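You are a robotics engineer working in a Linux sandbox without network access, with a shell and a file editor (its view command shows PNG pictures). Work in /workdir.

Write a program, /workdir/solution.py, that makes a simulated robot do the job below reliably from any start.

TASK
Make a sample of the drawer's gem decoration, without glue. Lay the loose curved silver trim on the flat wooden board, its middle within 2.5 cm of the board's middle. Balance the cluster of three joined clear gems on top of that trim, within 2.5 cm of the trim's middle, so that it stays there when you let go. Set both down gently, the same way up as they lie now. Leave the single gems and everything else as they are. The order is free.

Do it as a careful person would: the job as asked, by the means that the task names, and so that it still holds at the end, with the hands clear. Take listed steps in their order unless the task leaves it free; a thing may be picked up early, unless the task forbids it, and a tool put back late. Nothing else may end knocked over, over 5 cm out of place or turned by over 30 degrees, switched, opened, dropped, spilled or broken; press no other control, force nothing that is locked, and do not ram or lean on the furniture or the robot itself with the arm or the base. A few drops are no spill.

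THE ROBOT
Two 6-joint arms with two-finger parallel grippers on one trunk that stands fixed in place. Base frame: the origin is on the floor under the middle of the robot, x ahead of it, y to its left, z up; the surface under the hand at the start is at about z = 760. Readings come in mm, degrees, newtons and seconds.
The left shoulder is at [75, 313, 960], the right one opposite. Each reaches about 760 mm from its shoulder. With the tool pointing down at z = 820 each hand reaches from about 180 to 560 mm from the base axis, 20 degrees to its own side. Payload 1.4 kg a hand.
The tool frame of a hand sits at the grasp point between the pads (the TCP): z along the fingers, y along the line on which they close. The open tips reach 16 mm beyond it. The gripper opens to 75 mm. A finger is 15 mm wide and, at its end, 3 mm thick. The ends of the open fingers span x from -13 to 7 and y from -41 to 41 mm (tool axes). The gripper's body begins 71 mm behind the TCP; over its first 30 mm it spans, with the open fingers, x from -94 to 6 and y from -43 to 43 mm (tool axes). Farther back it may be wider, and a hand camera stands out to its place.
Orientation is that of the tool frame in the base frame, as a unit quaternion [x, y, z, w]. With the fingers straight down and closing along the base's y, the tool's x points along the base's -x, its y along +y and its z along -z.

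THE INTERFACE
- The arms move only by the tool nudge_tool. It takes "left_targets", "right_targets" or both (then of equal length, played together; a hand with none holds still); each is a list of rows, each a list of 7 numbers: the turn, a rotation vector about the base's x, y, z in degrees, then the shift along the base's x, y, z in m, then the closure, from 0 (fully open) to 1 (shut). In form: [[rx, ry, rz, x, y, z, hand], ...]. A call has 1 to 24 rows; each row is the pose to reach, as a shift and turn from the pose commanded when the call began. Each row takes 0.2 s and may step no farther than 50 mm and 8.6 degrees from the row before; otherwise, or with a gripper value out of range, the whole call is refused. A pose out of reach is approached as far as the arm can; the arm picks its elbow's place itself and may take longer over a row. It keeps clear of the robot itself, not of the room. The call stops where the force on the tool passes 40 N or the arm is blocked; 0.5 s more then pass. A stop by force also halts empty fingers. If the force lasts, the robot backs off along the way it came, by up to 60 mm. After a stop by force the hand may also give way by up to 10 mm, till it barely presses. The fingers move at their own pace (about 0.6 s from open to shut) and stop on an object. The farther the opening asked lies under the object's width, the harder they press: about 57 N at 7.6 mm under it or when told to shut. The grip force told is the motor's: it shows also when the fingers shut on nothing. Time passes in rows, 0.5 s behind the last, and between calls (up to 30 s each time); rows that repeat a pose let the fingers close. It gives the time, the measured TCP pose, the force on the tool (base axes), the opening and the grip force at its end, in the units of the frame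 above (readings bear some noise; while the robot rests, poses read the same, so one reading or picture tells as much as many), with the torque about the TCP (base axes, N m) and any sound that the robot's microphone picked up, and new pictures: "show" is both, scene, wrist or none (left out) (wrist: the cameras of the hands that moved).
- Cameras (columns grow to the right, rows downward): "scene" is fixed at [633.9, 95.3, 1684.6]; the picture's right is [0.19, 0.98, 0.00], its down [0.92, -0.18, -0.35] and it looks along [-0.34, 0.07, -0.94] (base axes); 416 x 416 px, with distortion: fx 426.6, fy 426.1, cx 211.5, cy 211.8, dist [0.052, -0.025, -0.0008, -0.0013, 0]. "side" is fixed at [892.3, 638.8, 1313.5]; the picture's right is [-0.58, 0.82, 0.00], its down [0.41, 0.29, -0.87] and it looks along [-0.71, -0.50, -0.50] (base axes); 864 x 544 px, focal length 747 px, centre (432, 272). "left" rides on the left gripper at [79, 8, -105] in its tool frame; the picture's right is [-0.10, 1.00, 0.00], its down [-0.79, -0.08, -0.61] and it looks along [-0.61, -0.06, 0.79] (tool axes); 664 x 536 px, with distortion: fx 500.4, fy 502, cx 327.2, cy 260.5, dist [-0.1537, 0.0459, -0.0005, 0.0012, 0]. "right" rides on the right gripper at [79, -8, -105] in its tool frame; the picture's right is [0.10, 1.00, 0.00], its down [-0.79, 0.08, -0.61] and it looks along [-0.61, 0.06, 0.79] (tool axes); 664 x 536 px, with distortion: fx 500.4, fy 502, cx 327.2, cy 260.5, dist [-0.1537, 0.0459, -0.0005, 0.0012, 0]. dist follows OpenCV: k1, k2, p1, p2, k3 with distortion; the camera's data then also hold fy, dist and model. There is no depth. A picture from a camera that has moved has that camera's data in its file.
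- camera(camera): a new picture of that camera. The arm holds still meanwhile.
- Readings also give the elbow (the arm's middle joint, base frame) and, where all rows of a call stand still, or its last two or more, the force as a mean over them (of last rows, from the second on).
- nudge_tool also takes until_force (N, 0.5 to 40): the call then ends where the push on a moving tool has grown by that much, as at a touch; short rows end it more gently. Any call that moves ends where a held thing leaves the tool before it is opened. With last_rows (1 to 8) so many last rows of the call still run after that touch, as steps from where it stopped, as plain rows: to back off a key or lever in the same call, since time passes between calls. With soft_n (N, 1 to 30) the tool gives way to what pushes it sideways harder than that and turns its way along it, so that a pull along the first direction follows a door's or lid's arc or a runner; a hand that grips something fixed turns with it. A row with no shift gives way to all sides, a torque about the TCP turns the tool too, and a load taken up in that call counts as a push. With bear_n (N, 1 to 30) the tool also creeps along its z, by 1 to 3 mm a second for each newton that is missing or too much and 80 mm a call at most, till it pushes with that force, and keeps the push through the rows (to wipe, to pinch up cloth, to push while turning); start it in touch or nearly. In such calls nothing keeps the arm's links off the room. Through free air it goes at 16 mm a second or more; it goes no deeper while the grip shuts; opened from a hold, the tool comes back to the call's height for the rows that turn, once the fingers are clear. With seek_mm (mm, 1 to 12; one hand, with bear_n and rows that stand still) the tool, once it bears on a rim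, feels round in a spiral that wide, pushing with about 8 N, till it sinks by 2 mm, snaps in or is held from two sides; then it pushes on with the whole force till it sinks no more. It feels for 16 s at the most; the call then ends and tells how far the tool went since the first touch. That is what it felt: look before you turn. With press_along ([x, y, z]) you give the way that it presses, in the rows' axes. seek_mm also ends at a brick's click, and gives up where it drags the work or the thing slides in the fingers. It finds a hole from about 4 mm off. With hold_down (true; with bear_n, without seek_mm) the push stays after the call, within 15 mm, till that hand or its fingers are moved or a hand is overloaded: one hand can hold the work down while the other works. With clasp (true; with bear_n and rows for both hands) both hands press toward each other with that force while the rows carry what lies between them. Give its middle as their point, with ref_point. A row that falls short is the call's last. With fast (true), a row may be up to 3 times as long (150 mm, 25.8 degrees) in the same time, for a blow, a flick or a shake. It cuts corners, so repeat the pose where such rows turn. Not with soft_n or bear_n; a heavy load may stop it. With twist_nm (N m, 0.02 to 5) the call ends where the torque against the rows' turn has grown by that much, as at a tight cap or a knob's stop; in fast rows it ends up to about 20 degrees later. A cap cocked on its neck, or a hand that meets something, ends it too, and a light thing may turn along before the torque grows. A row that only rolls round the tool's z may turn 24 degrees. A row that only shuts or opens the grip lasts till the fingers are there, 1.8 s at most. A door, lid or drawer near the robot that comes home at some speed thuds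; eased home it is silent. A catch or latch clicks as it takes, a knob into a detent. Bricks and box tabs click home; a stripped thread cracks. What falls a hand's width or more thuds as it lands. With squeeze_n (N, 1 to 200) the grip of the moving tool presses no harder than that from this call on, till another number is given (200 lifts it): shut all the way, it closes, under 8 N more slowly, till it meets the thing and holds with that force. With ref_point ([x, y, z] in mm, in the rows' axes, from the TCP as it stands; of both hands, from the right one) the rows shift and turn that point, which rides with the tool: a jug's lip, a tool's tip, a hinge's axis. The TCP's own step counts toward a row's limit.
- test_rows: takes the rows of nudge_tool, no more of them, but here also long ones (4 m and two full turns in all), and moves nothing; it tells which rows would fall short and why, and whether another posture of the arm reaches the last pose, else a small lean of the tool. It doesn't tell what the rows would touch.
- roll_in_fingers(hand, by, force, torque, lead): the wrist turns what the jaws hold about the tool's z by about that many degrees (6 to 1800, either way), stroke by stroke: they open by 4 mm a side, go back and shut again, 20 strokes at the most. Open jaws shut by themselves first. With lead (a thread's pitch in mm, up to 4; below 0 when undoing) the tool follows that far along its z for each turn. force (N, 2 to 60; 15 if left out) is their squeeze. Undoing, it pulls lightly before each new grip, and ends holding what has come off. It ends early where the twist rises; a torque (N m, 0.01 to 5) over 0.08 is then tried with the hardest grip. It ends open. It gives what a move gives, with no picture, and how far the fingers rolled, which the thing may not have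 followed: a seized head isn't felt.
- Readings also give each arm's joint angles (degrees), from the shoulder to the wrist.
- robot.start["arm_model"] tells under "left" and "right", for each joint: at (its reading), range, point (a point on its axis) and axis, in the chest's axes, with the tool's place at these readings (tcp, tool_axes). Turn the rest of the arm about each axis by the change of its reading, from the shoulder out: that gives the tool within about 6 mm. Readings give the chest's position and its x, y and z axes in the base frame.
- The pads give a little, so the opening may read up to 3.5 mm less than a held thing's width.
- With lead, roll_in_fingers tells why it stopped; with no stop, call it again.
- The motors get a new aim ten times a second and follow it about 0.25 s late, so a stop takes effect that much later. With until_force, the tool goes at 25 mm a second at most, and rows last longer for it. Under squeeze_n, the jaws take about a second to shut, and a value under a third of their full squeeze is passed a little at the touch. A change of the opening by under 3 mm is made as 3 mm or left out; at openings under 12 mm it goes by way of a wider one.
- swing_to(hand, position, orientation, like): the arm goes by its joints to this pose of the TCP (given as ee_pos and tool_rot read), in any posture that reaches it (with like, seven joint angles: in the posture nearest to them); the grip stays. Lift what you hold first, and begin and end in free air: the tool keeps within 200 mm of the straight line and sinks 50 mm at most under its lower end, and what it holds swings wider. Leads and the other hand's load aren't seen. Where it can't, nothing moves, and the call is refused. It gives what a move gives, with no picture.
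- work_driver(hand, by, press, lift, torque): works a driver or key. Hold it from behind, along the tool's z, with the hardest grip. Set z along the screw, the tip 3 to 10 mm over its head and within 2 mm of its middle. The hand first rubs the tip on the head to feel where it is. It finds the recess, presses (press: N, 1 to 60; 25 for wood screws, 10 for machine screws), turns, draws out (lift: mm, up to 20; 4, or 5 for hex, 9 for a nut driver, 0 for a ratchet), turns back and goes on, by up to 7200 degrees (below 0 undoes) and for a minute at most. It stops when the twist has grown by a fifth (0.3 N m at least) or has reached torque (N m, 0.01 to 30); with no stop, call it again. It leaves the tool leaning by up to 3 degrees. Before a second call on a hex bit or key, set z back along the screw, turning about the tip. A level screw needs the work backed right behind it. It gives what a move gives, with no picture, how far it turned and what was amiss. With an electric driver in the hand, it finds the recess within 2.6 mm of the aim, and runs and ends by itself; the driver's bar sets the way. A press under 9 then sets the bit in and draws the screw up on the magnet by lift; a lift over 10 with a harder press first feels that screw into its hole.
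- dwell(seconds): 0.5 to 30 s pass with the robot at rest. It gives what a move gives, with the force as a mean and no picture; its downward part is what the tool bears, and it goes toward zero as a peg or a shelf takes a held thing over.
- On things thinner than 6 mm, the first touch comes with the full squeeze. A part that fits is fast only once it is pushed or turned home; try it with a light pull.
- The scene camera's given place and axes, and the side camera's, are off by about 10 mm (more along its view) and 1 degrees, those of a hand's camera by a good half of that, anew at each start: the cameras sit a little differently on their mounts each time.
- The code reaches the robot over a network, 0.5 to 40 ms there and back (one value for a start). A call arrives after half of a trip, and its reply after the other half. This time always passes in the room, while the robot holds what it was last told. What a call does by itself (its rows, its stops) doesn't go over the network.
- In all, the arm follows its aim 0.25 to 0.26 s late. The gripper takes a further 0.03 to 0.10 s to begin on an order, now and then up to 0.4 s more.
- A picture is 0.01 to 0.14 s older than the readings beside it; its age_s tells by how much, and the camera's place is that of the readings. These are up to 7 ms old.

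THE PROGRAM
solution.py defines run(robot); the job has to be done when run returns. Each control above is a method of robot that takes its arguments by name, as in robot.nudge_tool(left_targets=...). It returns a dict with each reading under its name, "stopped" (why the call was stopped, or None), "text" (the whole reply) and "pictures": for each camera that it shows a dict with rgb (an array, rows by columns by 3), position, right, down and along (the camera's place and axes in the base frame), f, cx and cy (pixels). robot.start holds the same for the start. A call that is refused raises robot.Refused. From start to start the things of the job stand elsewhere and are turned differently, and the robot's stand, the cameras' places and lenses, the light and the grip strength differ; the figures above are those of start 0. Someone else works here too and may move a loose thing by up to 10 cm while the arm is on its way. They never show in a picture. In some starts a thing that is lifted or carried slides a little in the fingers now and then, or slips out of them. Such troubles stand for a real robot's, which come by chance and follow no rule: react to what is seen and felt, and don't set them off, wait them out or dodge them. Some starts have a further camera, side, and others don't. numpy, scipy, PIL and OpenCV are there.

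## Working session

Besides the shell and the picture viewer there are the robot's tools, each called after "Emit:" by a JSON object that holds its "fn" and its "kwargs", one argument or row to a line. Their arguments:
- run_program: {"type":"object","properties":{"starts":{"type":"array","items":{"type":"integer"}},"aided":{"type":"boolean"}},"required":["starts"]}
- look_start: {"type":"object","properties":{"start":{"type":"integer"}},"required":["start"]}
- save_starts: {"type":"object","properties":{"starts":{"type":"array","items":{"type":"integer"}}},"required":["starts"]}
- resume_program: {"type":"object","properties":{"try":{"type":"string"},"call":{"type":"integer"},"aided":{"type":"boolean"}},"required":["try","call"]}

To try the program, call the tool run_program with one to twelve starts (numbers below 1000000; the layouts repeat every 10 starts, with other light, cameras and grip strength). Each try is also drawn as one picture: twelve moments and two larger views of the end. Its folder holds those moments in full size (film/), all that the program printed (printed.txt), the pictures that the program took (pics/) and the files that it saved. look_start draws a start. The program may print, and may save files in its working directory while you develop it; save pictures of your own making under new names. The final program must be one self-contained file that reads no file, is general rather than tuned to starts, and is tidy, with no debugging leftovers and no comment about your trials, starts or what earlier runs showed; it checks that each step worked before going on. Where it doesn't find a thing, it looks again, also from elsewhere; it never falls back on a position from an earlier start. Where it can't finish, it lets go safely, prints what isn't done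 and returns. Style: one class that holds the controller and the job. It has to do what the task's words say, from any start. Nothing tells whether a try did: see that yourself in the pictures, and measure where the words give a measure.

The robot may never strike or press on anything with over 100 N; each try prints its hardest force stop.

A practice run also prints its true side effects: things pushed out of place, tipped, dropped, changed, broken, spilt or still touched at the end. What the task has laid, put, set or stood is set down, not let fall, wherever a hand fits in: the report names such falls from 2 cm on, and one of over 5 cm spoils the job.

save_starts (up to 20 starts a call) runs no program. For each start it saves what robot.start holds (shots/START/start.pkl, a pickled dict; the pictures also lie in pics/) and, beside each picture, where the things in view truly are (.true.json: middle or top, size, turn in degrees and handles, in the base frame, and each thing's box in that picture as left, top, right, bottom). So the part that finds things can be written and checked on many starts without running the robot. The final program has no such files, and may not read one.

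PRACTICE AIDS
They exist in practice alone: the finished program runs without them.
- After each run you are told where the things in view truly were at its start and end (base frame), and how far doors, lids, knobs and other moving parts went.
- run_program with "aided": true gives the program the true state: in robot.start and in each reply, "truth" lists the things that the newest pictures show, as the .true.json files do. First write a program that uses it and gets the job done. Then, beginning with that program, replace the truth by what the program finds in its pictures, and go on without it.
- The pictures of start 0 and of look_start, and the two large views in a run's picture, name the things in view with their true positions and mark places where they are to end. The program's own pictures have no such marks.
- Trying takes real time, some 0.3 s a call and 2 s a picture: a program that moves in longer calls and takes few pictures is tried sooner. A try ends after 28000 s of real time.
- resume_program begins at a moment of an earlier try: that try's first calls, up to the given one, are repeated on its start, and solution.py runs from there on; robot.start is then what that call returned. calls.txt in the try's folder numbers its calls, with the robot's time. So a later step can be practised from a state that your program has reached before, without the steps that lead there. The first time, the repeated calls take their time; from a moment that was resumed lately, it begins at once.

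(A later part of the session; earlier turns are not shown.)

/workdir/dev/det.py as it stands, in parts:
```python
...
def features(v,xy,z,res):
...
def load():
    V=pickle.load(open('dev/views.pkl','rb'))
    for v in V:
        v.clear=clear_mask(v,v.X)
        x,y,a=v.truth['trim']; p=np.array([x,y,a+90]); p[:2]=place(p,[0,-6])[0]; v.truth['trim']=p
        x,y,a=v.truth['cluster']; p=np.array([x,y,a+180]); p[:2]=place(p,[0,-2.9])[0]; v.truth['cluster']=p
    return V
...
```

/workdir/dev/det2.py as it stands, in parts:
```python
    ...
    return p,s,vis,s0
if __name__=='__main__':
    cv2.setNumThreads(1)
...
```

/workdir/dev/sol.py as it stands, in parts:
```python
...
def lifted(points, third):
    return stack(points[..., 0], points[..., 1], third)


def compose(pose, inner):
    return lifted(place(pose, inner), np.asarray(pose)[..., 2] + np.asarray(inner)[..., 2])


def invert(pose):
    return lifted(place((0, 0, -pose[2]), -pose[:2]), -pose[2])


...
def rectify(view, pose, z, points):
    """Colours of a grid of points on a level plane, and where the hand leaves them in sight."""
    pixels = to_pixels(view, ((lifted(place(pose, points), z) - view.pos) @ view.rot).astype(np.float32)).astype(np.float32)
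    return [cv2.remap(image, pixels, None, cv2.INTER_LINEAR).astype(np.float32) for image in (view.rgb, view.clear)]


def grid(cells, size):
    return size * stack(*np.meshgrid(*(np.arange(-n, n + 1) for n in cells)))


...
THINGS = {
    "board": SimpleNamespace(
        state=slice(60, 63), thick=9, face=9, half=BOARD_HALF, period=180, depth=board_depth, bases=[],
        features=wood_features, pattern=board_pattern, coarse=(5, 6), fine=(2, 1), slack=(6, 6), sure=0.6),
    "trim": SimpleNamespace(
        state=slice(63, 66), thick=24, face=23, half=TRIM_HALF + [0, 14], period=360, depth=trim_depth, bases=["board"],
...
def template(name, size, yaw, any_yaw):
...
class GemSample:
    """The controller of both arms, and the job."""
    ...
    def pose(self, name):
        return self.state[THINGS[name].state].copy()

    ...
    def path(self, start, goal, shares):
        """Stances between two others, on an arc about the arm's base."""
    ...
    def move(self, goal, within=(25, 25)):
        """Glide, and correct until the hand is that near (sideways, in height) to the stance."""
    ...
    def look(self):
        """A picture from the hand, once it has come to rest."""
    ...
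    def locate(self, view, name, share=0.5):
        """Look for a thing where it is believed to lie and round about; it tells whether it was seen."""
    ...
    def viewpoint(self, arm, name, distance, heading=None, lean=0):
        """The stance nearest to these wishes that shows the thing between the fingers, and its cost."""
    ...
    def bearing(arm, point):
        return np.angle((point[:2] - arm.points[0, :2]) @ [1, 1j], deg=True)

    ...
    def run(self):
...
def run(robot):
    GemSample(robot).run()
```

View /workdir/runs/009_start30/film.png

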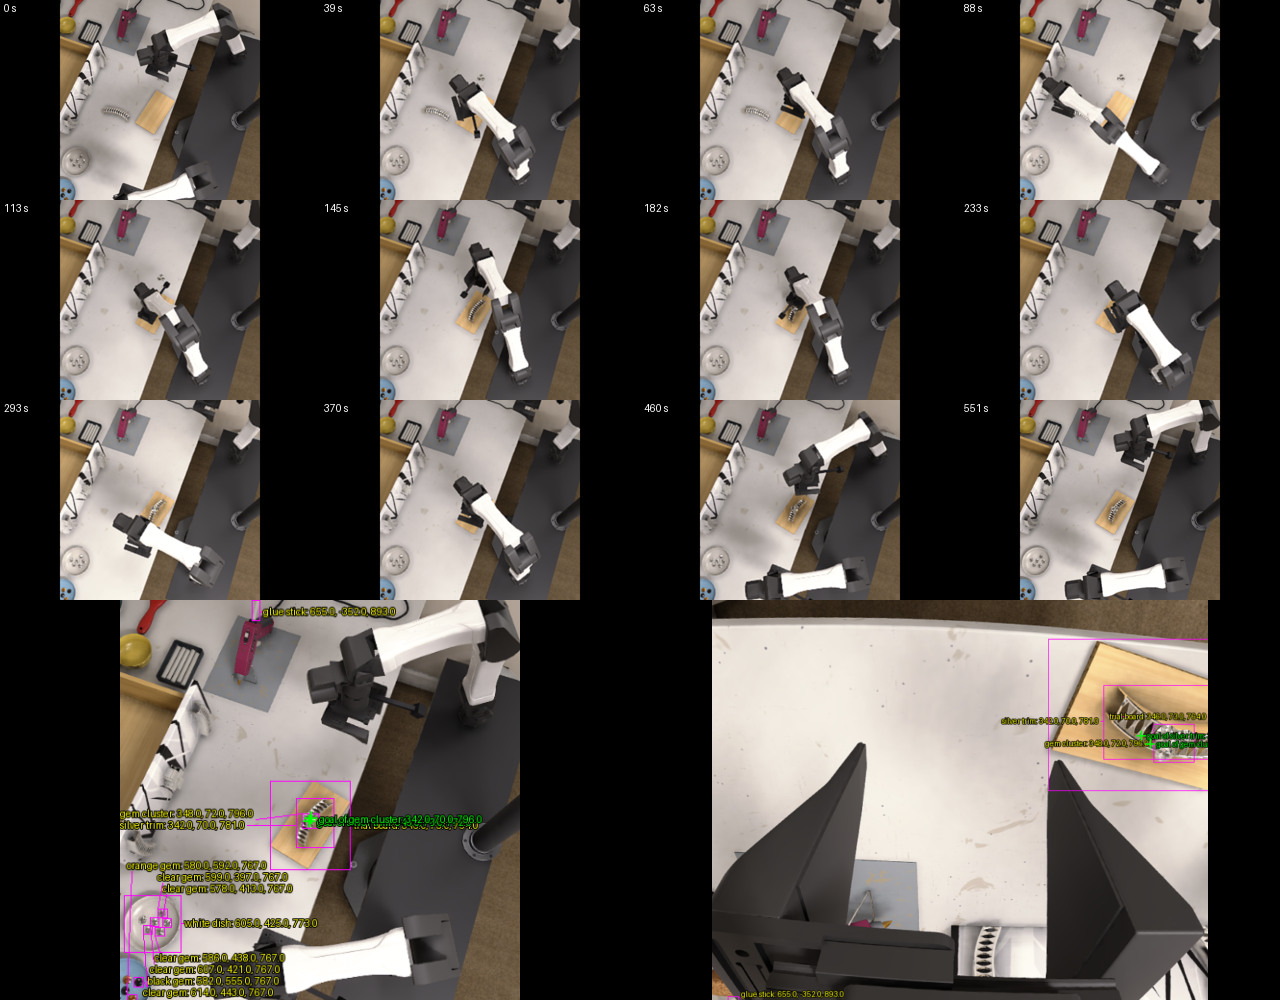

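```bash
cd /workdir && grep -v '^  c\|match' runs/009_start30/trace.txt | cut -c1-190 | head -110
```

```text
 moved goal=[ 280. -130.  965.    0.    0.    0.] off=[ 2.1  2.7 -1.   0.1 -0.2 -0.4] 
 moved goal=[ 280. -130.  965.    0.    0.    0.] off=[-1.4 -2.3 -0.3 -0.2  0.   0.1] 
LOOK 0 
 locate board False pose=[0. 0. 0.] floor=None  
 locate trim False pose=[0. 0. 0.] floor=None  [3.4s]
   learn cluster unmoved=False 
 locate cluster True pose=[380.6 -97.6 -43. ] floor=760.0 err=[-2.3 13.4  2. ] z=763.0 tilt=0 [1.6s]
 moved goal=[ 280. -130.  965.    0.    0.    0.] off=[-1.4 -2.  -0.4 -0.2  0.1  0.1] 
 moved goal=[ 230. -420.  965.    0.    0.    0.] off=[-0.5 -1.4  0.6  0.1  0.3  0.3] 
 moved goal=[280. 130. 965.   0.   0.   0.] off=[ 0.9 -0.6  1.5  0.1 -0.1 -0.2] 
 moved goal=[280. 130. 965.   0.   0.   0.] off=[ 0.2 -0.6 -0.2  0.1 -0.2 -0.1] 
LOOK 1 
   learn board unmoved=False 
 locate board True pose=[347.8  73.9  77.7] floor=760.0 err=[ 1.8  0.9 -0.3] z=764.0 tilt=0 
   learn trim unmoved=False 
 locate trim True pose=[521.2 137.8  -1. ] floor=760.0 err=[ 3.2 -1.2 -1. ] z=772.0 tilt=0 [3.0s]
PLAN trim left grasp=[0. 0. 0.] lean=5.0 spot=None [1.7s]
 moved goal=[ 386.9  169.2  902.7 -108.2   10.     0. ] off=[-0.4  1.6  0.5 -0.2 -0.3  0. ] 
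LOOK 2 
   learn board unmoved=True 
 locate board True pose=[348.9  76.9  79.2] floor=760.0 err=[2.9 3.9 1.2] z=764.0 tilt=0 
 moved goal=[336.5 126.7 929.7 -67.7 -10.    0. ] off=[ 0.2  0.2 -0.1 -0.2  0.5 -0.6] 
LOOK 3 
   learn board unmoved=True 
 locate board True pose=[348.8  76.8  79.4] floor=760.0 err=[2.8 3.8 1.4] z=764.0 tilt=0 
 moved goal=[255.1 158.8 882.8 -37.7  20.    0. ] off=[-0.4 -0.7 -1.6 -0.2 -0.9 -0. ] 
LOOK 4 
   learn board unmoved=True 
 locate board True pose=[349.2  76.7  79.2] floor=760.0 err=[3.2 3.7 1.2] z=764.0 tilt=0 
 moved goal=[285.   87.2 924.7  -2.7  -5.    0. ] off=[-0.3  1.4 -0.2 -0.6  0.8  0.4] 
LOOK 5 
   learn board unmoved=True 
 locate board True pose=[349.3  77.3  79.3] floor=760.0 err=[3.3 4.3 1.3] z=764.0 tilt=0 
 moved goal=[249.1  22.6 893.2  32.4  15.    0. ] off=[ 0.2 -0.5  1.9  0.8 -0.8 -0.4] 
LOOK 6 
   learn board unmoved=True 
 locate board True pose=[349.2  77.1  79.4] floor=760.0 err=[3.2 4.1 1.4] z=764.0 tilt=0 
CALIBRATED [ 0.   0.1  0.4  0.5  2.2  1.8  0.   0.  -0.   0.6  0.8  0.  -0.  -1.2 -0.   4.7 -0.1 -2.9  0.   0.  -0.   2.6  6.6  1.9] [3.6s]
PLAN trim left grasp=[0. 0. 0.] lean=5.0 spot=None [1.7s]
 moved goal=[476.4 149.5 860.3   0.8   5.    0. ] off=[-0.3  0.4  2.  -0.1  0.3 -0.2] 
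LOOK 7 
   learn trim unmoved=True 
 locate trim True pose=[521.5 146.2   1.4] floor=760.0 err=[3.5 7.2 1.4] z=772.0 tilt=0 [2.9s]
 moved goal=[521.5 146.2 806.    1.4   5.    0. ] off=[ 1.  -1.8  1.  -0.5 -0.   0. ] 
LOOK 8 
   learn trim unmoved=True 
 locate trim True pose=[521.6 146.2   1.4] floor=760.0 err=[3.6 7.2 1.4] z=772.0 tilt=0 [2.9s]
 moved goal=[521.6 146.2 780.4   1.4   5.    0. ] off=[ 2.2 -0.6  4.2 -0.1  0.2 -0.2] 
 moved goal=[521.6 146.2 770.4   1.4   5.    0. ] off=[-0.5  0.3 -1.5  0.  -0.  -0.1] 
PICKED True w=27.6 [6.1s]
 moved goal=[353.6  74.8 790.2  79.3   5.    0. ] off=[ 0.6 -0.2  2.5 -0.2  0.7 -0.2] 
LOOK 9 
 inhand grasp=[-6.1  1.6  2. ] truth=(array([350.8,  72.2,  75. ]), 798.0, 1) stance=[354.   74.5 792.6  79.1   5.7  -0.2] 
   learn board unmoved=True 
 locate board True pose=[349.1  77.6  79.3] floor=760.0 err=[3.1 4.6 1.3] z=764.0 tilt=0 
 moved goal=[351.3  71.  782.2  81.3   5.    0. ] off=[ 0.3  0.  -0.5  0.   0.1 -0.1] 
 touched goal=[351.3  71.  775.2  81.3   5.    0. ] off=[ 0.  -0.9 -0.7 -0.1 -0.1 -0.2] 
PUT [1.9s]
 moved goal=[315.3 111.7 898.9 -37.3   0.    0. ] off=[ 1.1  0.9 -2.1 -0.1 -0.5 -0.5] 
LOOK 10 
   learn board unmoved=True 
 locate board True pose=[349.   77.5  79.3] floor=760.0 err=[3.  4.5 1.3] z=764.0 tilt=0 
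   learn trim unmoved=True 
 locate trim True pose=[352.8  72.4  78.2] floor=769.0 err=[3.9 3.9 0.2] z=781.0 tilt=0 [2.9s]
PLAN cluster left grasp=[  3.   -1.8 240. ] lean=0.0 spot=None 
 moved goal=[403.6 -94.4 851.1 197.  -10.    0. ] off=[   2.2   -0.3    3.2 -359.9   -0.4    0.3] 
LOOK 11 
   learn cluster unmoved=True 
 locate cluster True pose=[ 387.1 -105.9  -44.3] floor=760.0 err=[4.2 5.1 0.7] z=763.0 tilt=0 
 moved goal=[ 388.1 -109.3  788.   195.7    0.     0. ] off=[  -0.5   -1.6    0.8 -360.4   -0.6   -0.2] 
LOOK 12 
   learn cluster unmoved=True 
 locate cluster True pose=[ 387.9 -105.2  -44.6] floor=760.0 err=[5.  5.8 0.4] z=763.0 tilt=0 
 moved goal=[ 388.9 -108.6  769.   195.4    0.     0. ] off=[   1.    -1.6    2.3 -360.    -0.2    0.1] 
 touched goal=[ 388.9 -108.6  762.   195.4    0.     0. ] off=[  -1.6    1.7   -0.3 -359.9    0.5   -0.2] 
PICKED True w=35.6 [2.1s]
 moved goal=[ 379.2  -22.9  784.6 -137.4    0.5   -1. ] off=[ 0.4 -1.9  4.9 -0.3 -0.2  0.6] 
 moved goal=[ 374.3    3.8  809.6 -127.8    0.4   -0.7] off=[ 1.8 -0.5  0.5 -0.2 -0.2  0.2] 
LOOK 13 
 inhand grasp=[  3.1  -1.1 242. ] truth=(array([369.6,  -0.9, 352. ]), 811.0, 1) stance=[ 376.1    3.4  810.1 -128.     0.2   -0.6] 
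 moved goal=[353.4  72.6 809.6 618.2   0.    0. ] off=[  -0.8   -1.3    1.4 -720.2   -0.1   -0.3] 
LOOK 14 
 inhand grasp=[  3.1  -1.1 242. ] truth=(array([346.9,  65.2,  18. ]), 813.0, 1) stance=[ 352.5   71.3  811.1 -102.    -0.1   -0.3] 
   learn trim unmoved=True 
 locate trim True pose=[351.1  73.2  78.6] floor=769.0 err=[2.3 4.7 0.6] z=781.0 tilt=0 [2.9s]
 moved goal=[353.4  73.3 801.6 620.6   0.    0. ] off=[   0.8   -0.4    3.7 -719.9    0.3    0.6] 
 touched goal=[353.4  73.3 794.6 620.6   0.    0. ] off=[   0.2   -0.    -1.1 -720.2   -0.1   -0.1] 
PUT [4.0s]
 moved goal=[312.1 109.8 904.9 -38.    0.    0. ] off=[ 1.8 -4.5  3.6 -0.5  0.   0.9] 
LOOK 15 
   learn board unmoved=True 
 locate board True pose=[347.4  78.3  79.3] floor=760.0 err=[1.4 5.3 1.3] z=764.0 tilt=0 
   learn trim unmoved=True 
 locate trim True pose=[351.   73.3  78.6] floor=769.0 err=[2.1 4.8 0.6] z=781.0 tilt=0 [2.9s]
 locate cluster False pose=[ 350.4   73.4 -341.6] floor=793.0 err=[ 1.3  4.1 -2.6] z=796.0 tilt=0 
 moved goal=[262.1  78.8 965.9   2.    0.    0. ] off=[1.3 3.6 0.5 0.3 0.3 0.6] 
LOOK 16 
   learn board unmoved=True 
 locate board True pose=[347.4  78.3  79.4] floor=760.0 err=[1.4 5.3 1.4] z=764.0 tilt=0 
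   learn trim unmoved=True 
 locate trim True pose=[351.   73.4  78.6] floor=769.0 err=[2.2 4.9 0.6] z=781.0 tilt=0 [2.9s]
 locate cluster False pose=[ 350.4   73.4 -341.6] floor=793.0 err=[ 1.3  4.1 -2.6] z=796.0 tilt=0 [1.2s]
 moved goal=[340.3 161.3 965.9 -78.    0.    0. ] off=[ 0.5 -2.4 -1.8 -0.1 -0.5 -0.6] 
LOOK 17 
   learn board unmoved=True 
 locate board True pose=[347.5  78.3  79.3] floor=760.0 err=[1.5 5.3 1.3] z=764.0 tilt=0 
   learn trim unmoved=True 
 locate trim True pose=[351.   73.5  78.6] floor=769.0 err=[2.1 4.9 0.6] z=781.0 tilt=0 [2.8s]
 locate cluster False pose=[ 350.4   73.4 -341.6] floor=793.0 err=[ 1.3  4.1 -2.6] z=796.0 tilt=0 
 moved goal=[ 245.   170.8 1015.1  -38.     5.     0. ] off=[ 2.1  0.9  1.2 -0.4  0.5 -0. ] 
```

```bash
cd /workdir && grep -A14 '^LOOK 1[3-8] ' runs/009_start30/trace.txt | grep 'LOOK\|match cluster' | cut -c1-150; cat > dev/lv.py <<'E'
import sys,pickle,numpy as np,cv2
sys.path.insert(0,'/workdir/dev')
from sol import *
import glob
def load(run):
    d=glob.glob(f'/workdir/runs/*{run}')[-1] if not run.startswith('/') else run
    return pickle.load(open(d+'/views.pkl','rb'))
def fl(v):
    v.rgb=v.rgb.astype(np.float32); return v
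def sheet(V,idx,name='/tmp/s.png',cols=3,scale=1.0,mask=False):
    ims=[]
    for i in idx:
        im=V[i]['view'].rgb.astype(np.uint8).copy()
        if mask: im[V[i]['view'].clear==0]//=2
        cv2.putText(im,str(i),(5,25),0,0.8,(255,0,0),2)
        ims.append(cv2.resize(im,None,fx=scale,fy=scale,interpolation=cv2.INTER_AREA))
    while len(ims)%cols: ims.append(0*ims[0])
    cv2.imwrite(name,np.vstack([np.hstack(ims[i:i+cols]) for i in range(0,len(ims),cols)])[...,::-1])
if __name__=='__main__':
    V=load(sys.argv[1]); sheet(V,[int(a) for a in sys.argv[2].split(',')],cols=int(sys.argv[3]) if len(sys.argv)>3 else 3,scale=float(sys.argv[4]) if len(sys.argv)>4 else 1)
E
python dev/lv.py 009_start30 9,12,13,14,15,16 3 0.9
```

```text
LOOK 13 
     match cluster fine fl=808 -> [ 373.3    5.1 -370. ] q=0.59 share=0.84
LOOK 14 
     match cluster fine fl=809 -> [ 349.3   71.5 -344. ] q=0.00 share=0.00
LOOK 15 
     match cluster fine fl=793 -> [ 350.4   73.4 -341.6] q=0.00 share=0.00
     match cluster any fl=793 -> [254.4  99.4  90. ] q=0.38 share=0.65
     match cluster fine fl=760 -> [254.  90.  90.] q=0.00 share=0.00
LOOK 16 
     match cluster fine fl=793 -> [ 350.4   73.4 -341.6] q=0.00 share=0.00
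     match cluster any fl=793 -> [332.4  21.4   0. ] q=0.34 share=1.00
     match cluster fine fl=769 -> [343.5  17.1   2. ] q=0.35 share=1.00
     match cluster fine fl=793 -> [332.4  21.9   0. ] q=0.35 share=1.00
LOOK 17 
     match cluster fine fl=793 -> [ 350.4   73.4 -341.6] q=0.00 share=0.00
     match cluster any fl=793 -> [268.4 -54.6  90. ] q=0.47 share=0.78
     match cluster fine fl=760 -> [261.3 -86.5  92. ] q=0.44 share=0.82
LOOK 18 
     match cluster fine fl=793 -> [ 350.4   73.4 -341.6] q=0.00 share=0.00
     match cluster any fl=793 -> [246.4 167.4  90. ] q=0.36 share=0.66
     match cluster fine fl=760 -> [254.7 159.6  90. ] q=0.37 share=0.74
```

View /tmp/s.png

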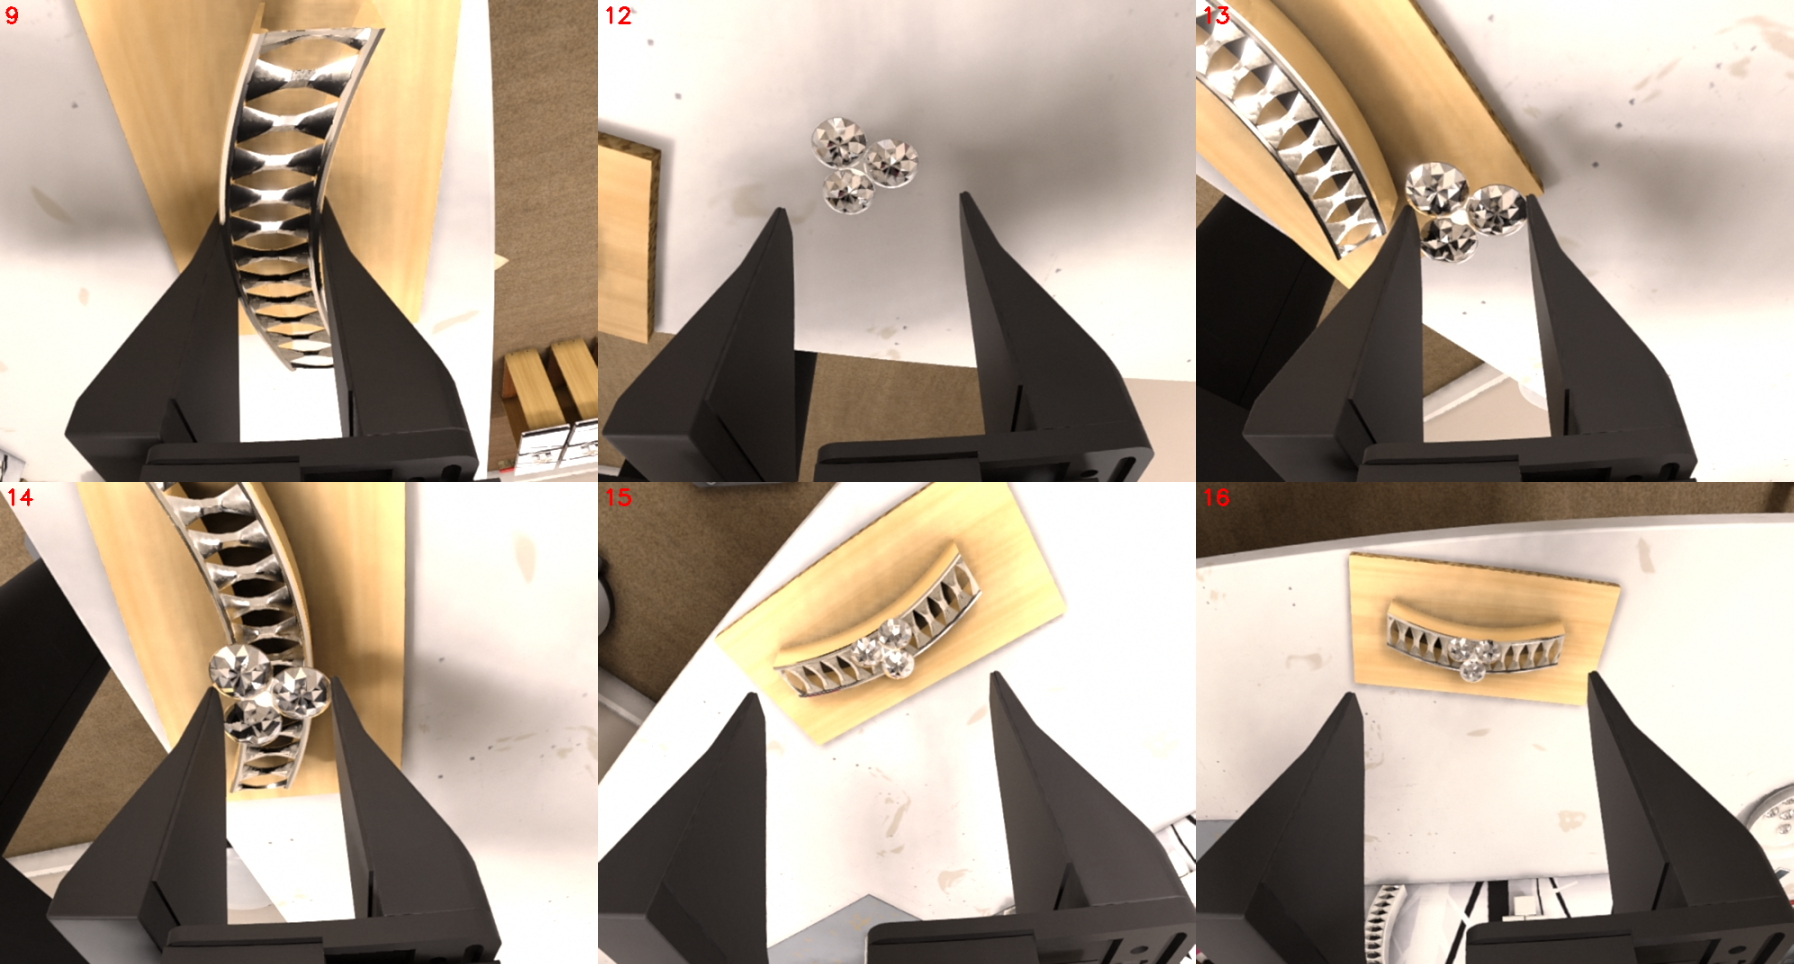

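```bash
cd /workdir && cat > dev/a1.py <<'E'
from lv import *
V=load('009_start30')
np.set_printoptions(precision=2,suppress=True,linewidth=200)
th=THINGS['cluster']
P=[]
for i,e in enumerate(V):
    if i<11: continue
    v=fl(e['view'])
    if i in (11,12): pose=e['state'][66:69]; floor=760
    elif i in (13,14): pose=compose(e['stance'][[0,1,3]],invert(e['held'][1])); floor=e['stance'][2]-e['held'][2]
    else: pose=V[15]['state'][66:69]; floor=793
    size=0.5; sh=14
    cells=sh+np.array(template('cluster',size,0,False)[1].shape[::-1])//2
    rgb,clear=rectify(v,pose,floor+th.face,grid(cells,size))
    if clear.mean()<0.5: continue
    f=(np.dstack(th.features(rgb,clear,size))*clear[...,None]).astype('f4')
    best=None
    for yaw in range(-8,9,2):
        L,w=template('cluster',size,yaw,False)
        S=np.array([cv2.matchTemplate(f[...,k].copy(),L[...,k].copy(),cv2.TM_CCORR) for k in range(4)])
        t=S[1]+S[2]; j=np.unravel_index(t.argmax(),t.shape)
        if best is None or t[j]>best[0]: best=(t[j],yaw,(np.array(j)-sh)*size,S[:,j[0],j[1]])
    print(i,int(np.linalg.norm(v.pos-lifted(pose,floor))),round(best[0],2),best[1:],best[3].sum().round(2))
    P.append(cv2.resize(np.hstack([rgb,np.clip(np.dstack([128+127*f[...,1],128+127*f[...,2],128+127*f[...,3]]),0,255)]),None,fx=1.3,fy=1.3))
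while len(P)%4: P.append(0*P[0])
cv2.imwrite('/tmp/s.png',np.vstack([np.hstack(P[i:i+4]) for i in range(0,min(len(P),20),4)])[...,::-1])
E
cd dev && python a1.py
```

```text
11 241 0.05 (8, array([-1.,  7.]), array([0.25, 0.02, 0.03, 0.04], dtype=float32)) 0.35
12 169 0.19 (0, array([2.5, 0.5]), array([0.34, 0.1 , 0.1 , 0.  ], dtype=float32)) 0.54
13 146 0.14 (0, array([0., 0.]), array([0.32, 0.06, 0.08, 0.04], dtype=float32)) 0.5
14 146 0.09 (6, array([ 1. , -0.5]), array([ 0.21,  0.06,  0.04, -0.03], dtype=float32)) 0.28
15 268 0.13 (2, array([2., 1.]), array([ 0.12,  0.07,  0.06, -0.03], dtype=float32)) 0.22
16 338 0.13 (4, array([ 0.5, -1. ]), array([0.15, 0.06, 0.07, 0.02], dtype=float32)) 0.3
17 335 0.14 (2, array([1.5, 1. ]), array([0.15, 0.06, 0.09, 0.  ], dtype=float32)) 0.29
18 408 0.08 (4, array([ 1.5, -0.5]), array([ 0.16,  0.04,  0.04, -0.01], dtype=float32)) 0.23
19 392 0.11 (4, array([ 3.5, -3.5]), array([0.14, 0.05, 0.06, 0.02], dtype=float32)) 0.27
20 335 0.09 (2, array([ 1.5, -0.5]), array([0.14, 0.04, 0.05, 0.02], dtype=float32)) 0.25
21 331 0.08 (4, array([2., 0.]), array([0.11, 0.03, 0.04, 0.04], dtype=float32)) 0.23
22 381 0.11 (2, array([2., 1.]), array([ 0.17,  0.05,  0.05, -0.01], dtype=float32)) 0.27
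23 346 0.07 (4, array([3.5, 0.5]), array([0.14, 0.03, 0.04, 0.03], dtype=float32)) 0.24
26 306 0.09 (4, array([ 2., -1.]), array([0.19, 0.03, 0.06, 0.02], dtype=float32)) 0.3
27 303 0.07 (6, array([ 1.5, -2. ]), array([0.1 , 0.05, 0.02, 0.  ], dtype=float32)) 0.17
28 356 0.08 (0, array([ 2. , -0.5]), array([ 0.15,  0.04,  0.04, -0.01], dtype=float32)) 0.22
29 320 0.07 (4, array([-1. , -0.5]), array([ 0.17,  0.04,  0.03, -0.  ], dtype=float32)) 0.24
32 317 0.12 (2, array([2. , 1.5]), array([0.15, 0.06, 0.06, 0.02], dtype=float32)) 0.29
33 334 0.06 (4, array([2., 0.]), array([0.13, 0.02, 0.04, 0.03], dtype=float32)) 0.22
35 348 0.1 (4, array([3., 2.]), array([ 0.14,  0.05,  0.05, -0.  ], dtype=float32)) 0.24
38 330 0.09 (2, array([ 0. , -0.5]), array([ 0.14,  0.04,  0.04, -0.01], dtype=float32)) 0.21
39 315 0.11 (2, array([ 1.5, -0.5]), array([0.11, 0.04, 0.06, 0.01], dtype=float32)) 0.23
40 393 0.03 (8, array([-5.5, -4. ]), array([-0.05,  0.  ,  0.03,  0.01], dtype=float32)) -0.0
41 325 0.1 (6, array([ 2. , -0.5]), array([0.12, 0.05, 0.05, 0.03], dtype=float32)) 0.24[ WARN:0@7.523] global loadsave.cpp:1063 imwrite_ Unsupported depth image for selected encoder is fallbacked to CV_8U.
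```

View /tmp/s.png

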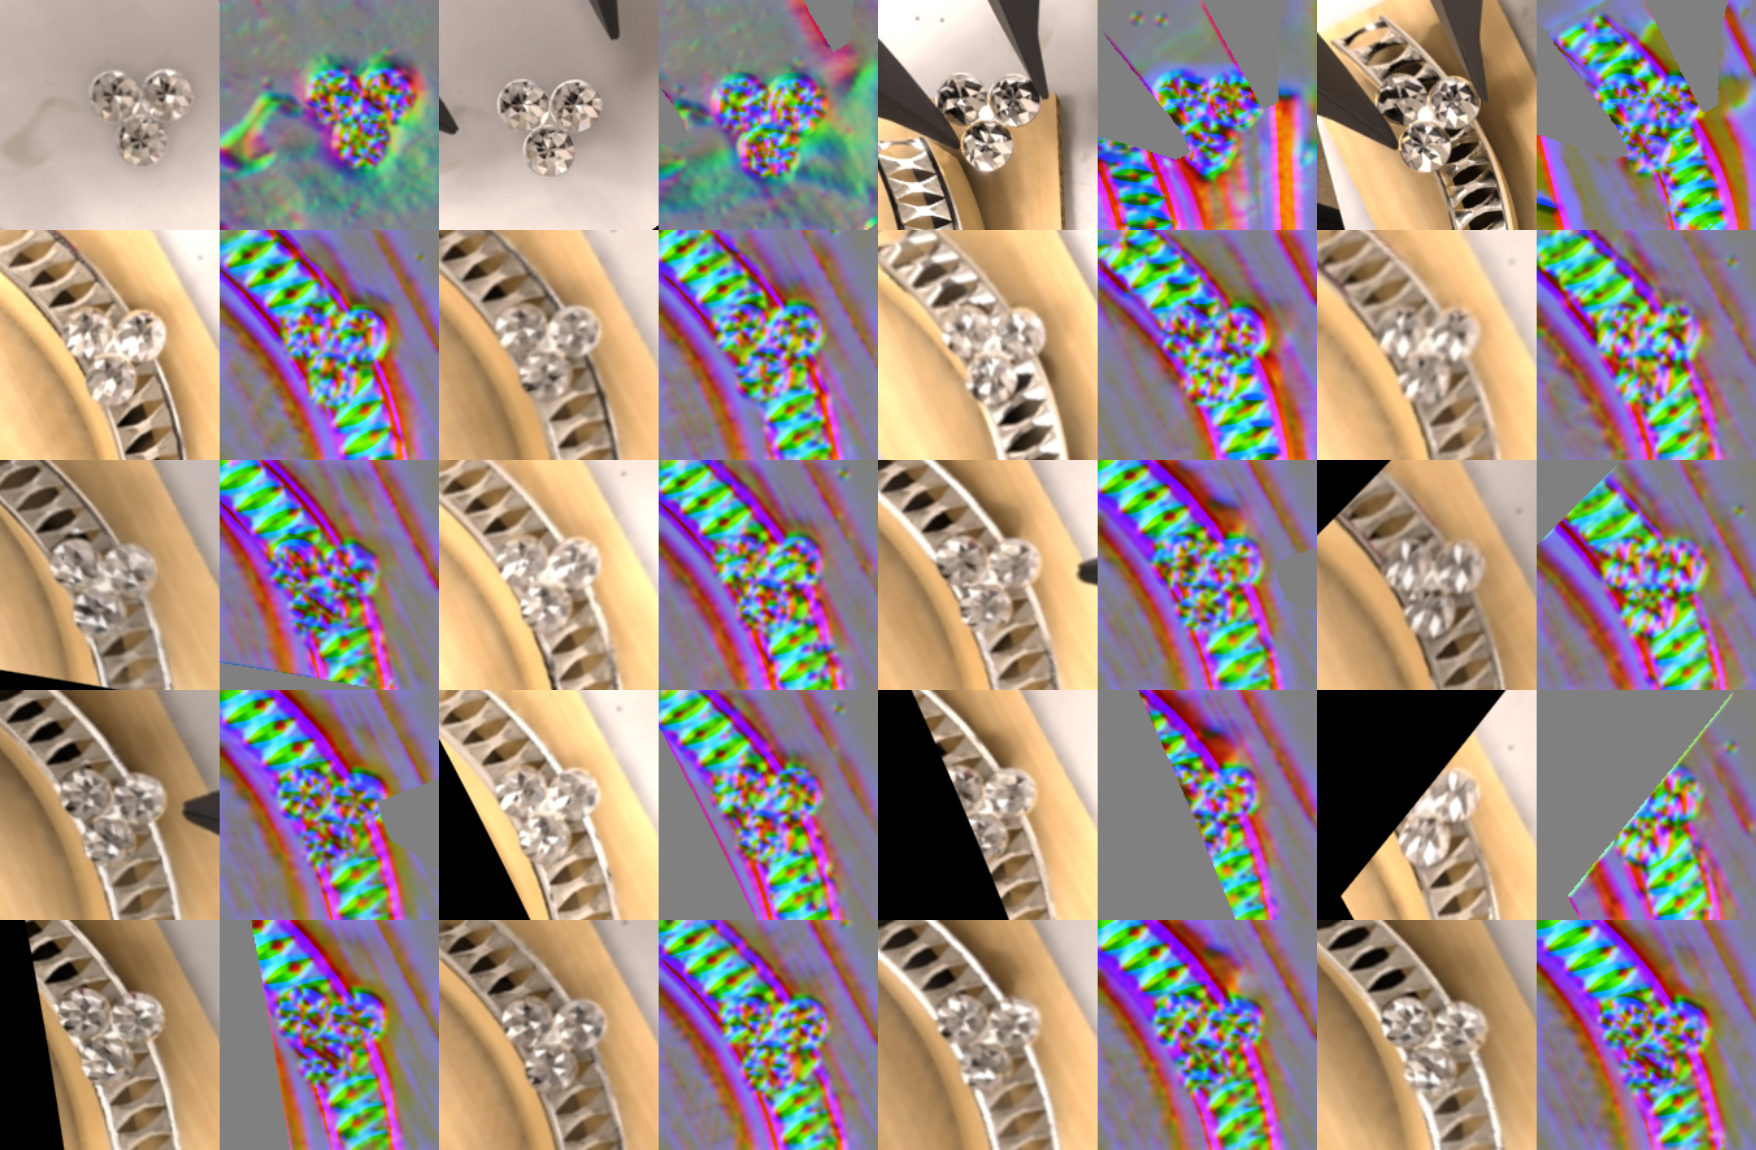

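```bash
cd /workdir && cat > dev/patch1.py <<'E'

_insp=GemSample.inspect
def _inspect(self,name):
    if name=='cluster' and self.floors.get(name,0)>780:
        for distance,swing in ((190,0),(220,50),(260,-40),(330,0)):
            self.move(self.viewpoint(self.arm,name,distance,self.bearing(self.arm,self.pose(name))+swing)[0])
            v=self.look(); self.locate(v,'trim')
        return
    r=_insp(self,name)
    if name=='trim':
        self.move(self.viewpoint(self.arm,name,200,self.bearing(self.arm,self.pose(name))+30)[0]); self.look()
    return r
GemSample.inspect=_inspect
E
cat dev/sol.py dev/debug.py dev/patch1.py > solution.py
```

```text
(no output)
```

Emit:
{"fn": "run_program", "kwargs": {
  "starts": [31,32,33,34,35,36,37,38,39],
  "aided": true
}}

```text
start 31: the program ran to its end; ended at 894 s after 356 calls; force stops 0; side effects: none; picture: runs/010_start31/film.png
truly, at the start (base frame, mm): silver trim middle [454.0, 16.0, 772.0], turned -90.0 degrees; trial board middle [294.0, 199.0, 764.0], turned 64.0 degrees; gem cluster middle [340.0, -181.0, 763.0], turned -113.0 degrees; clear gem middle [528.0, 413.0, 767.0], turned -137.0 degrees; clear gem middle [549.0, 397.0, 767.0], turned -8.0 degrees; clear gem middle [557.0, 421.0, 767.0], turned -133.0 degrees; white dish middle [555.0, 425.0, 773.0], turned -90.0 degrees; clear gem middle [536.0, 438.0, 767.0], turned 154.0 degrees; clear gem middle [564.0, 443.0, 767.0], turned -67.0 degrees; clear gem middle [585.0, 427.0, 767.0], turned -128.0 degrees; wooden block middle [670.0, 400.0, 772.0], turned -80.0 degrees; wooden block middle [710.0, 375.0, 772.0], turned -110.0 degrees; glue gun switch middle [605.0, -302.0, 887.0], slid to 0.0 (shut 0.0, open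 10.0); wooden block middle [725.0, 415.0, 772.0], turned -55.0 degrees; mirror tile middle [658.0, 498.0, 761.0], turned -73.0 degrees; trimmed drawer middle [807.0, 100.0, 841.0], turned -90.0 degrees
truly, at the end (base frame, mm): silver trim middle [287.0, 191.0, 781.0], turned -31.0 degrees; trial board middle [295.0, 198.0, 764.0], turned 64.0 degrees; gem cluster middle [299.0, 200.0, 796.0], turned -119.0 degrees; hot glue gun cord middle [446.0, -669.0, 771.0]; glue gun switch middle [605.0, -302.0, 887.0], slid to 0.0 (shut 0.0, open 10.0); hot glue gun middle [605.0, -328.0, 832.0], turned 90.0 degrees; glue gun trigger middle [605.0, -330.0, 808.0], slid to -0.0 (shut 0.0, open 14.0); clear gem middle [528.0, 413.0, 767.0], turned -137.0 degrees; clear gem middle [549.0, 397.0, 767.0], turned -8.0 degrees
truly, parts that move: glue gun switch slides from 0 (shut) to 10 (open) mm: 0 at the start, 0 to 0 on the way, 0 at the end; glue gun trigger slides from 0 (shut) to 14 (open) mm: -0 at the start, -0 to -0 on the way, -0 at the end
With the cluster: the fingers have not shut on the cluster; looking again.
With the cluster: the fingers have not shut on the cluster; looking again.
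With the cluster: the fingers have not shut on the cluster; looking again.
With the cluster: the fingers have not shut on the cluster; looking again.
With the cluster: the fingers have not shut on the cluster; looking again.
With the cluster: the fingers have not shut on the cluster; looking again.
With the cluster: there is nothing to touch where it was seen; looking again.
Done: the trim lies on the board.
Done: the cluster lies on the trim.

start 32: the program ran to its end; ended at 260 s after 96 calls; force stops 0; side effects: none; picture: runs/010_start32/film.png
truly, at the start (base frame, mm): silver trim middle [503.0, -60.0, 772.0], turned -90.0 degrees; trial board middle [403.0, 164.0, 764.0], turned -6.0 degrees; gem cluster middle [437.0, 3.0, 763.0], turned -83.0 degrees; hot glue gun middle [655.0, -328.0, 832.0], turned 90.0 degrees; clear gem middle [578.0, 413.0, 767.0], turned -137.0 degrees; silicone mat middle [655.0, -300.0, 761.0], turned -90.0 degrees
truly, at the end (base frame, mm): silver trim middle [404.0, 163.0, 781.0], turned -96.0 degrees; trial board middle [403.0, 164.0, 764.0], turned -6.0 degrees; gem cluster middle [409.0, 152.0, 796.0], turned 58.0 degrees; hot glue gun cord middle [496.0, -669.0, 771.0]
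truly, parts that move: glue gun trigger slides from 0 (shut) to 14 (open) mm: -0 at the start, -0 to -0 on the way, -0 at the end; glue gun switch slides from 0 (shut) to 10 (open) mm: 0 at the start, 0 to 0 on the way, 0 at the end
Done: the trim lies on the board.
Done: the cluster lies on the trim.

start 33: the program ran to its end; ended at 277 s after 89 calls; force stops 0; side effects: none; picture: runs/010_start33/film.png
truly, at the start (base frame, mm): silver trim middle [539.0, 98.0, 772.0], turned -90.0 degrees; trial board middle [375.0, 275.0, 764.0], turned 87.0 degrees; gem cluster middle [447.0, -76.0, 763.0], turned -14.0 degrees; clear gem middle [628.0, 463.0, 767.0], turned -137.0 degrees
truly, at the end (base frame, mm): silver trim middle [539.0, 98.0, 772.0], turned -90.0 degrees; trial board middle [375.0, 275.0, 764.0], turned 87.0 degrees; gem cluster middle [447.0, -76.0, 763.0], turned -14.0 degrees
truly, parts that move: glue gun switch slides from 0 (shut) to 10 (open) mm: 0 at the start, 0 to 0 on the way, 0 at the end; glue gun trigger slides from 0 (shut) to 14 (open) mm: -0 at the start, -0 to -0 on the way, -0 at the end
Giving up: not found: board.
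Not done: the trim is not in its place on the board.
Not done: the cluster is not in its place on the trim.

start 34: the program ran to its end; ended at 422 s after 160 calls; force stops 0; side effects: none; picture: runs/010_start34/film.png
truly, at the start (base frame, mm): silver trim middle [564.0, 30.0, 772.0], turned -90.0 degrees; trial board middle [491.0, 230.0, 764.0], turned -172.0 degrees; gem cluster middle [487.0, -112.0, 763.0], turned 91.0 degrees; clear gem middle [649.0, 447.0, 767.0], turned -8.0 degrees; hot glue gun middle [705.0, -278.0, 832.0], turned 90.0 degrees
truly, at the end (base frame, mm): silver trim middle [489.0, 232.0, 781.0], turned -83.0 degrees; trial board middle [491.0, 230.0, 764.0], turned -172.0 degrees; gem cluster middle [489.0, 228.0, 796.0], turned -114.0 degrees; hot glue gun cord middle [546.0, -619.0, 771.0]
truly, parts that move: glue gun trigger slides from 0 (shut) to 14 (open) mm: -0 at the start, -0 to -0 on the way, -0 at the end
Done: the trim lies on the board.
Done: the cluster lies on the trim.

start 35: the program ran to its end; ended at 461 s after 167 calls; force stops 0; side effects: none; picture: runs/010_start35/film.png
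truly, at the start (base frame, mm): silver trim middle [451.0, 78.0, 772.0], turned -90.0 degrees; trial board middle [283.0, 131.0, 764.0], turned 78.0 degrees; gem cluster middle [373.0, -145.0, 763.0], turned 18.0 degrees; glue gun switch middle [605.0, -302.0, 887.0], slid to 0.0 (shut 0.0, open 10.0); hot glue gun middle [605.0, -328.0, 832.0], turned 90.0 degrees; glue gun trigger middle [605.0, -330.0, 808.0], slid to -0.0 (shut 0.0, open 14.0); silicone mat middle [605.0, -300.0, 761.0], turned -90.0 degrees; clear gem middle [528.0, 413.0, 767.0], turned -137.0 degrees; clear gem middle [549.0, 397.0, 767.0], turned -8.0 degrees; clear gem middle [536.0, 438.0, 767.0], turned 155.0 degrees; clear gem middle [557.0, 421.0, 767.0], turned -133.0 degrees; white dish middle [555.0, 425.0, 773.0], turned -90.0 degrees
truly, at the end (base frame, mm): silver trim middle [286.0, 136.0, 781.0], turned 166.0 degrees; trial board middle [283.0, 131.0, 764.0], turned 78.0 degrees; gem cluster middle [280.0, 138.0, 796.0], turned 79.0 degrees; hot glue gun cord middle [446.0, -669.0, 771.0]; hot glue gun middle [605.0, -328.0, 832.0], turned 90.0 degrees; glue gun trigger middle [605.0, -330.0, 808.0], slid to -0.0 (shut 0.0, open 14.0); clear gem middle [528.0, 413.0, 767.0], turned -137.0 degrees
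truly, parts that move: glue gun switch slides from 0 (shut) to 10 (open) mm: 0 at the start, 0 to 0 on the way, 0 at the end; glue gun trigger slides from 0 (shut) to 14 (open) mm: -0 at the start, -0 to -0 on the way, -0 at the end
With the cluster: stopped in row 5 (right hand): the held thing left the tool; the commanded pose is now the measured one; looking again.
With the cluster: stopped in row 5 (right hand): the held thing left the tool; the commanded pose is now the measured one; looking again.
Done: the trim lies on the board.
Done: the cluster lies on the trim.

start 36: the program ran to its end; ended at 276 s after 101 calls; force stops 0; side effects: none; picture: runs/010_start36/film.png
truly, at the start (base frame, mm): silver trim middle [520.0, -49.0, 772.0], turned -90.0 degrees; trial board middle [382.0, 122.0, 764.0], turned 105.0 degrees; gem cluster middle [421.0, -100.0, 763.0], turned -175.0 degrees; clear gem middle [628.0, 363.0, 767.0], turned -137.0 degrees; clear gem middle [649.0, 347.0, 767.0], turned -8.0 degrees; clear gem middle [636.0, 388.0, 767.0], turned 154.0 degrees; white dish middle [655.0, 375.0, 773.0], turned -90.0 degrees; clear gem middle [657.0, 371.0, 767.0], turned -133.0 degrees; clear gem middle [664.0, 393.0, 767.0], turned -67.0 degrees; clear gem middle [685.0, 377.0, 767.0], turned -128.0 degrees
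truly, at the end (base frame, mm): silver trim middle [383.0, 120.0, 781.0], turned 15.0 degrees; trial board middle [382.0, 122.0, 764.0], turned 105.0 degrees; gem cluster middle [391.0, 126.0, 796.0], turned -180.0 degrees
truly, parts that move: glue gun switch slides from 0 (shut) to 10 (open) mm: 0 at the start, 0 to 0 on the way, 0 at the end
With the trim: the board is not where it was seen; looking again.
Done: the trim lies on the board.
Done: the cluster lies on the trim.

start 37: the program ran to its end; ended at 243 s after 93 calls; force stops 0; side effects: none; picture: runs/010_start37/film.png
truly, at the start (base frame, mm): silver trim middle [436.0, 126.0, 772.0], turned -90.0 degrees; trial board middle [290.0, 100.0, 764.0], turned -90.0 degrees; gem cluster middle [269.0, -46.0, 763.0], turned 2.0 degrees; clear gem middle [528.0, 413.0, 767.0], turned -137.0 degrees; clear gem middle [536.0, 438.0, 767.0], turned 155.0 degrees; white dish middle [555.0, 425.0, 773.0], turned -90.0 degrees; clear gem middle [564.0, 443.0, 767.0], turned -67.0 degrees; glue gun switch middle [605.0, -302.0, 887.0], slid to 0.0 (shut 0.0, open 10.0); hot glue gun middle [605.0, -328.0, 832.0], turned 90.0 degrees
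truly, at the end (base frame, mm): silver trim middle [288.0, 102.0, 781.0], turned -177.0 degrees; trial board middle [290.0, 100.0, 764.0], turned -90.0 degrees; gem cluster middle [280.0, 97.0, 796.0], turned -26.0 degrees; hot glue gun cord middle [446.0, -669.0, 771.0]; glue stick middle [605.0, -352.0, 893.0], turned -90.0 degrees; glue gun switch middle [605.0, -302.0, 887.0], slid to 0.0 (shut 0.0, open 10.0); hot glue gun middle [605.0, -328.0, 832.0], turned 90.0 degrees; glue gun trigger middle [605.0, -330.0, 808.0], slid to -0.0 (shut 0.0, open 14.0)
truly, parts that move: glue gun switch slides from 0 (shut) to 10 (open) mm: 0 at the start, 0 to 0 on the way, 0 at the end; glue gun trigger slides from 0 (shut) to 14 (open) mm: -0 at the start, -0 to -0 on the way, -0 at the end
Done: the trim lies on the board.
Done: the cluster lies on the trim.

start 38: the program ran to its end; ended at 285 s after 106 calls; force stops 0; side effects: none; picture: runs/010_start38/film.png
truly, at the start (base frame, mm): silver trim middle [497.0, -34.0, 772.0], turned -90.0 degrees; trial board middle [367.0, 131.0, 764.0], turned -91.0 degrees; gem cluster middle [308.0, -173.0, 763.0], turned -98.0 degrees; glue gun switch middle [655.0, -302.0, 887.0], slid to 0.0 (shut 0.0, open 10.0); glue stick middle [655.0, -352.0, 893.0], turned -90.0 degrees; hot glue gun middle [655.0, -328.0, 832.0], turned 90.0 degrees
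truly, at the end (base frame, mm): silver trim middle [363.0, 124.0, 781.0], turned -2.0 degrees; trial board middle [366.0, 131.0, 764.0], turned -91.0 degrees; gem cluster middle [371.0, 127.0, 796.0], turned 176.0 degrees; clear gem middle [578.0, 413.0, 767.0], turned -137.0 degrees; clear gem middle [586.0, 438.0, 767.0], turned 154.0 degrees; glue gun switch middle [655.0, -302.0, 887.0], slid to 0.0 (shut 0.0, open 10.0); clear gem middle [599.0, 397.0, 767.0], turned -8.0 degrees; white dish middle [605.0, 425.0, 773.0], turned -90.0 degrees; clear gem middle [607.0, 421.0, 767.0], turned -133.0 degrees; glue stick middle [655.0, -352.0, 893.0], turned -90.0 degrees; clear gem middle [614.0, 443.0, 767.0], turned -67.0 degrees; hot glue gun middle [655.0, -328.0, 832.0], turned 90.0 degrees
truly, parts that move: glue gun switch slides from 0 (shut) to 10 (open) mm: 0 at the start, 0 to 0 on the way, 0 at the end; glue gun trigger slides from 0 (shut) to 14 (open) mm: -0 at the start, -0 to -0 on the way, -0 at the end
Done: the trim lies on the board.
Done: the cluster lies on the trim.

start 39: the program ran to its end; ended at 313 s after 115 calls; force stops 0; side effects: none; picture: runs/010_start39/film.png
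truly, at the start (base frame, mm): silver trim middle [519.0, 124.0, 772.0], turned -90.0 degrees; trial board middle [333.0, 70.0, 764.0], turned 81.0 degrees; gem cluster middle [471.0, -94.0, 763.0], turned 100.0 degrees; clear gem middle [578.0, 413.0, 767.0], turned -137.0 degrees; clear gem middle [599.0, 397.0, 767.0], turned -8.0 degrees; clear gem middle [586.0, 438.0, 767.0], turned 155.0 degrees; white dish middle [605.0, 425.0, 773.0], turned -90.0 degrees; clear gem middle [607.0, 421.0, 767.0], turned -133.0 degrees; clear gem middle [614.0, 443.0, 767.0], turned -67.0 degrees; hot glue gun middle [655.0, -328.0, 832.0], turned 90.0 degrees; clear gem middle [635.0, 427.0, 767.0], turned -128.0 degrees; glue gun trigger middle [655.0, -330.0, 808.0], slid to -0.0 (shut 0.0, open 14.0); silicone mat middle [655.0, -300.0, 761.0], turned -90.0 degrees
truly, at the end (base frame, mm): silver trim middle [337.0, 80.0, 781.0], turned 171.0 degrees; trial board middle [333.0, 70.0, 764.0], turned 81.0 degrees; gem cluster middle [332.0, 84.0, 796.0], turned 141.0 degrees; clear gem middle [578.0, 413.0, 767.0], turned -137.0 degrees; clear gem middle [586.0, 438.0, 767.0], turned 155.0 degrees; clear gem middle [599.0, 397.0, 767.0], turned -8.0 degrees; white dish middle [605.0, 425.0, 773.0], turned -90.0 degrees; black gem middle [582.0, 555.0, 767.0], turned 67.0 degrees; clear gem middle [607.0, 421.0, 767.0], turned -133.0 degrees; clear gem middle [614.0, 443.0, 767.0], turned -67.0 degrees; orange gem middle [580.0, 592.0, 767.0], turned 91.0 degrees
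truly, parts that move: glue gun trigger slides from 0 (shut) to 14 (open) mm: -0 at the start, -0 to -0 on the way, -0 at the end
Done: the trim lies on the board.
Done: the cluster lies on the trim.
```

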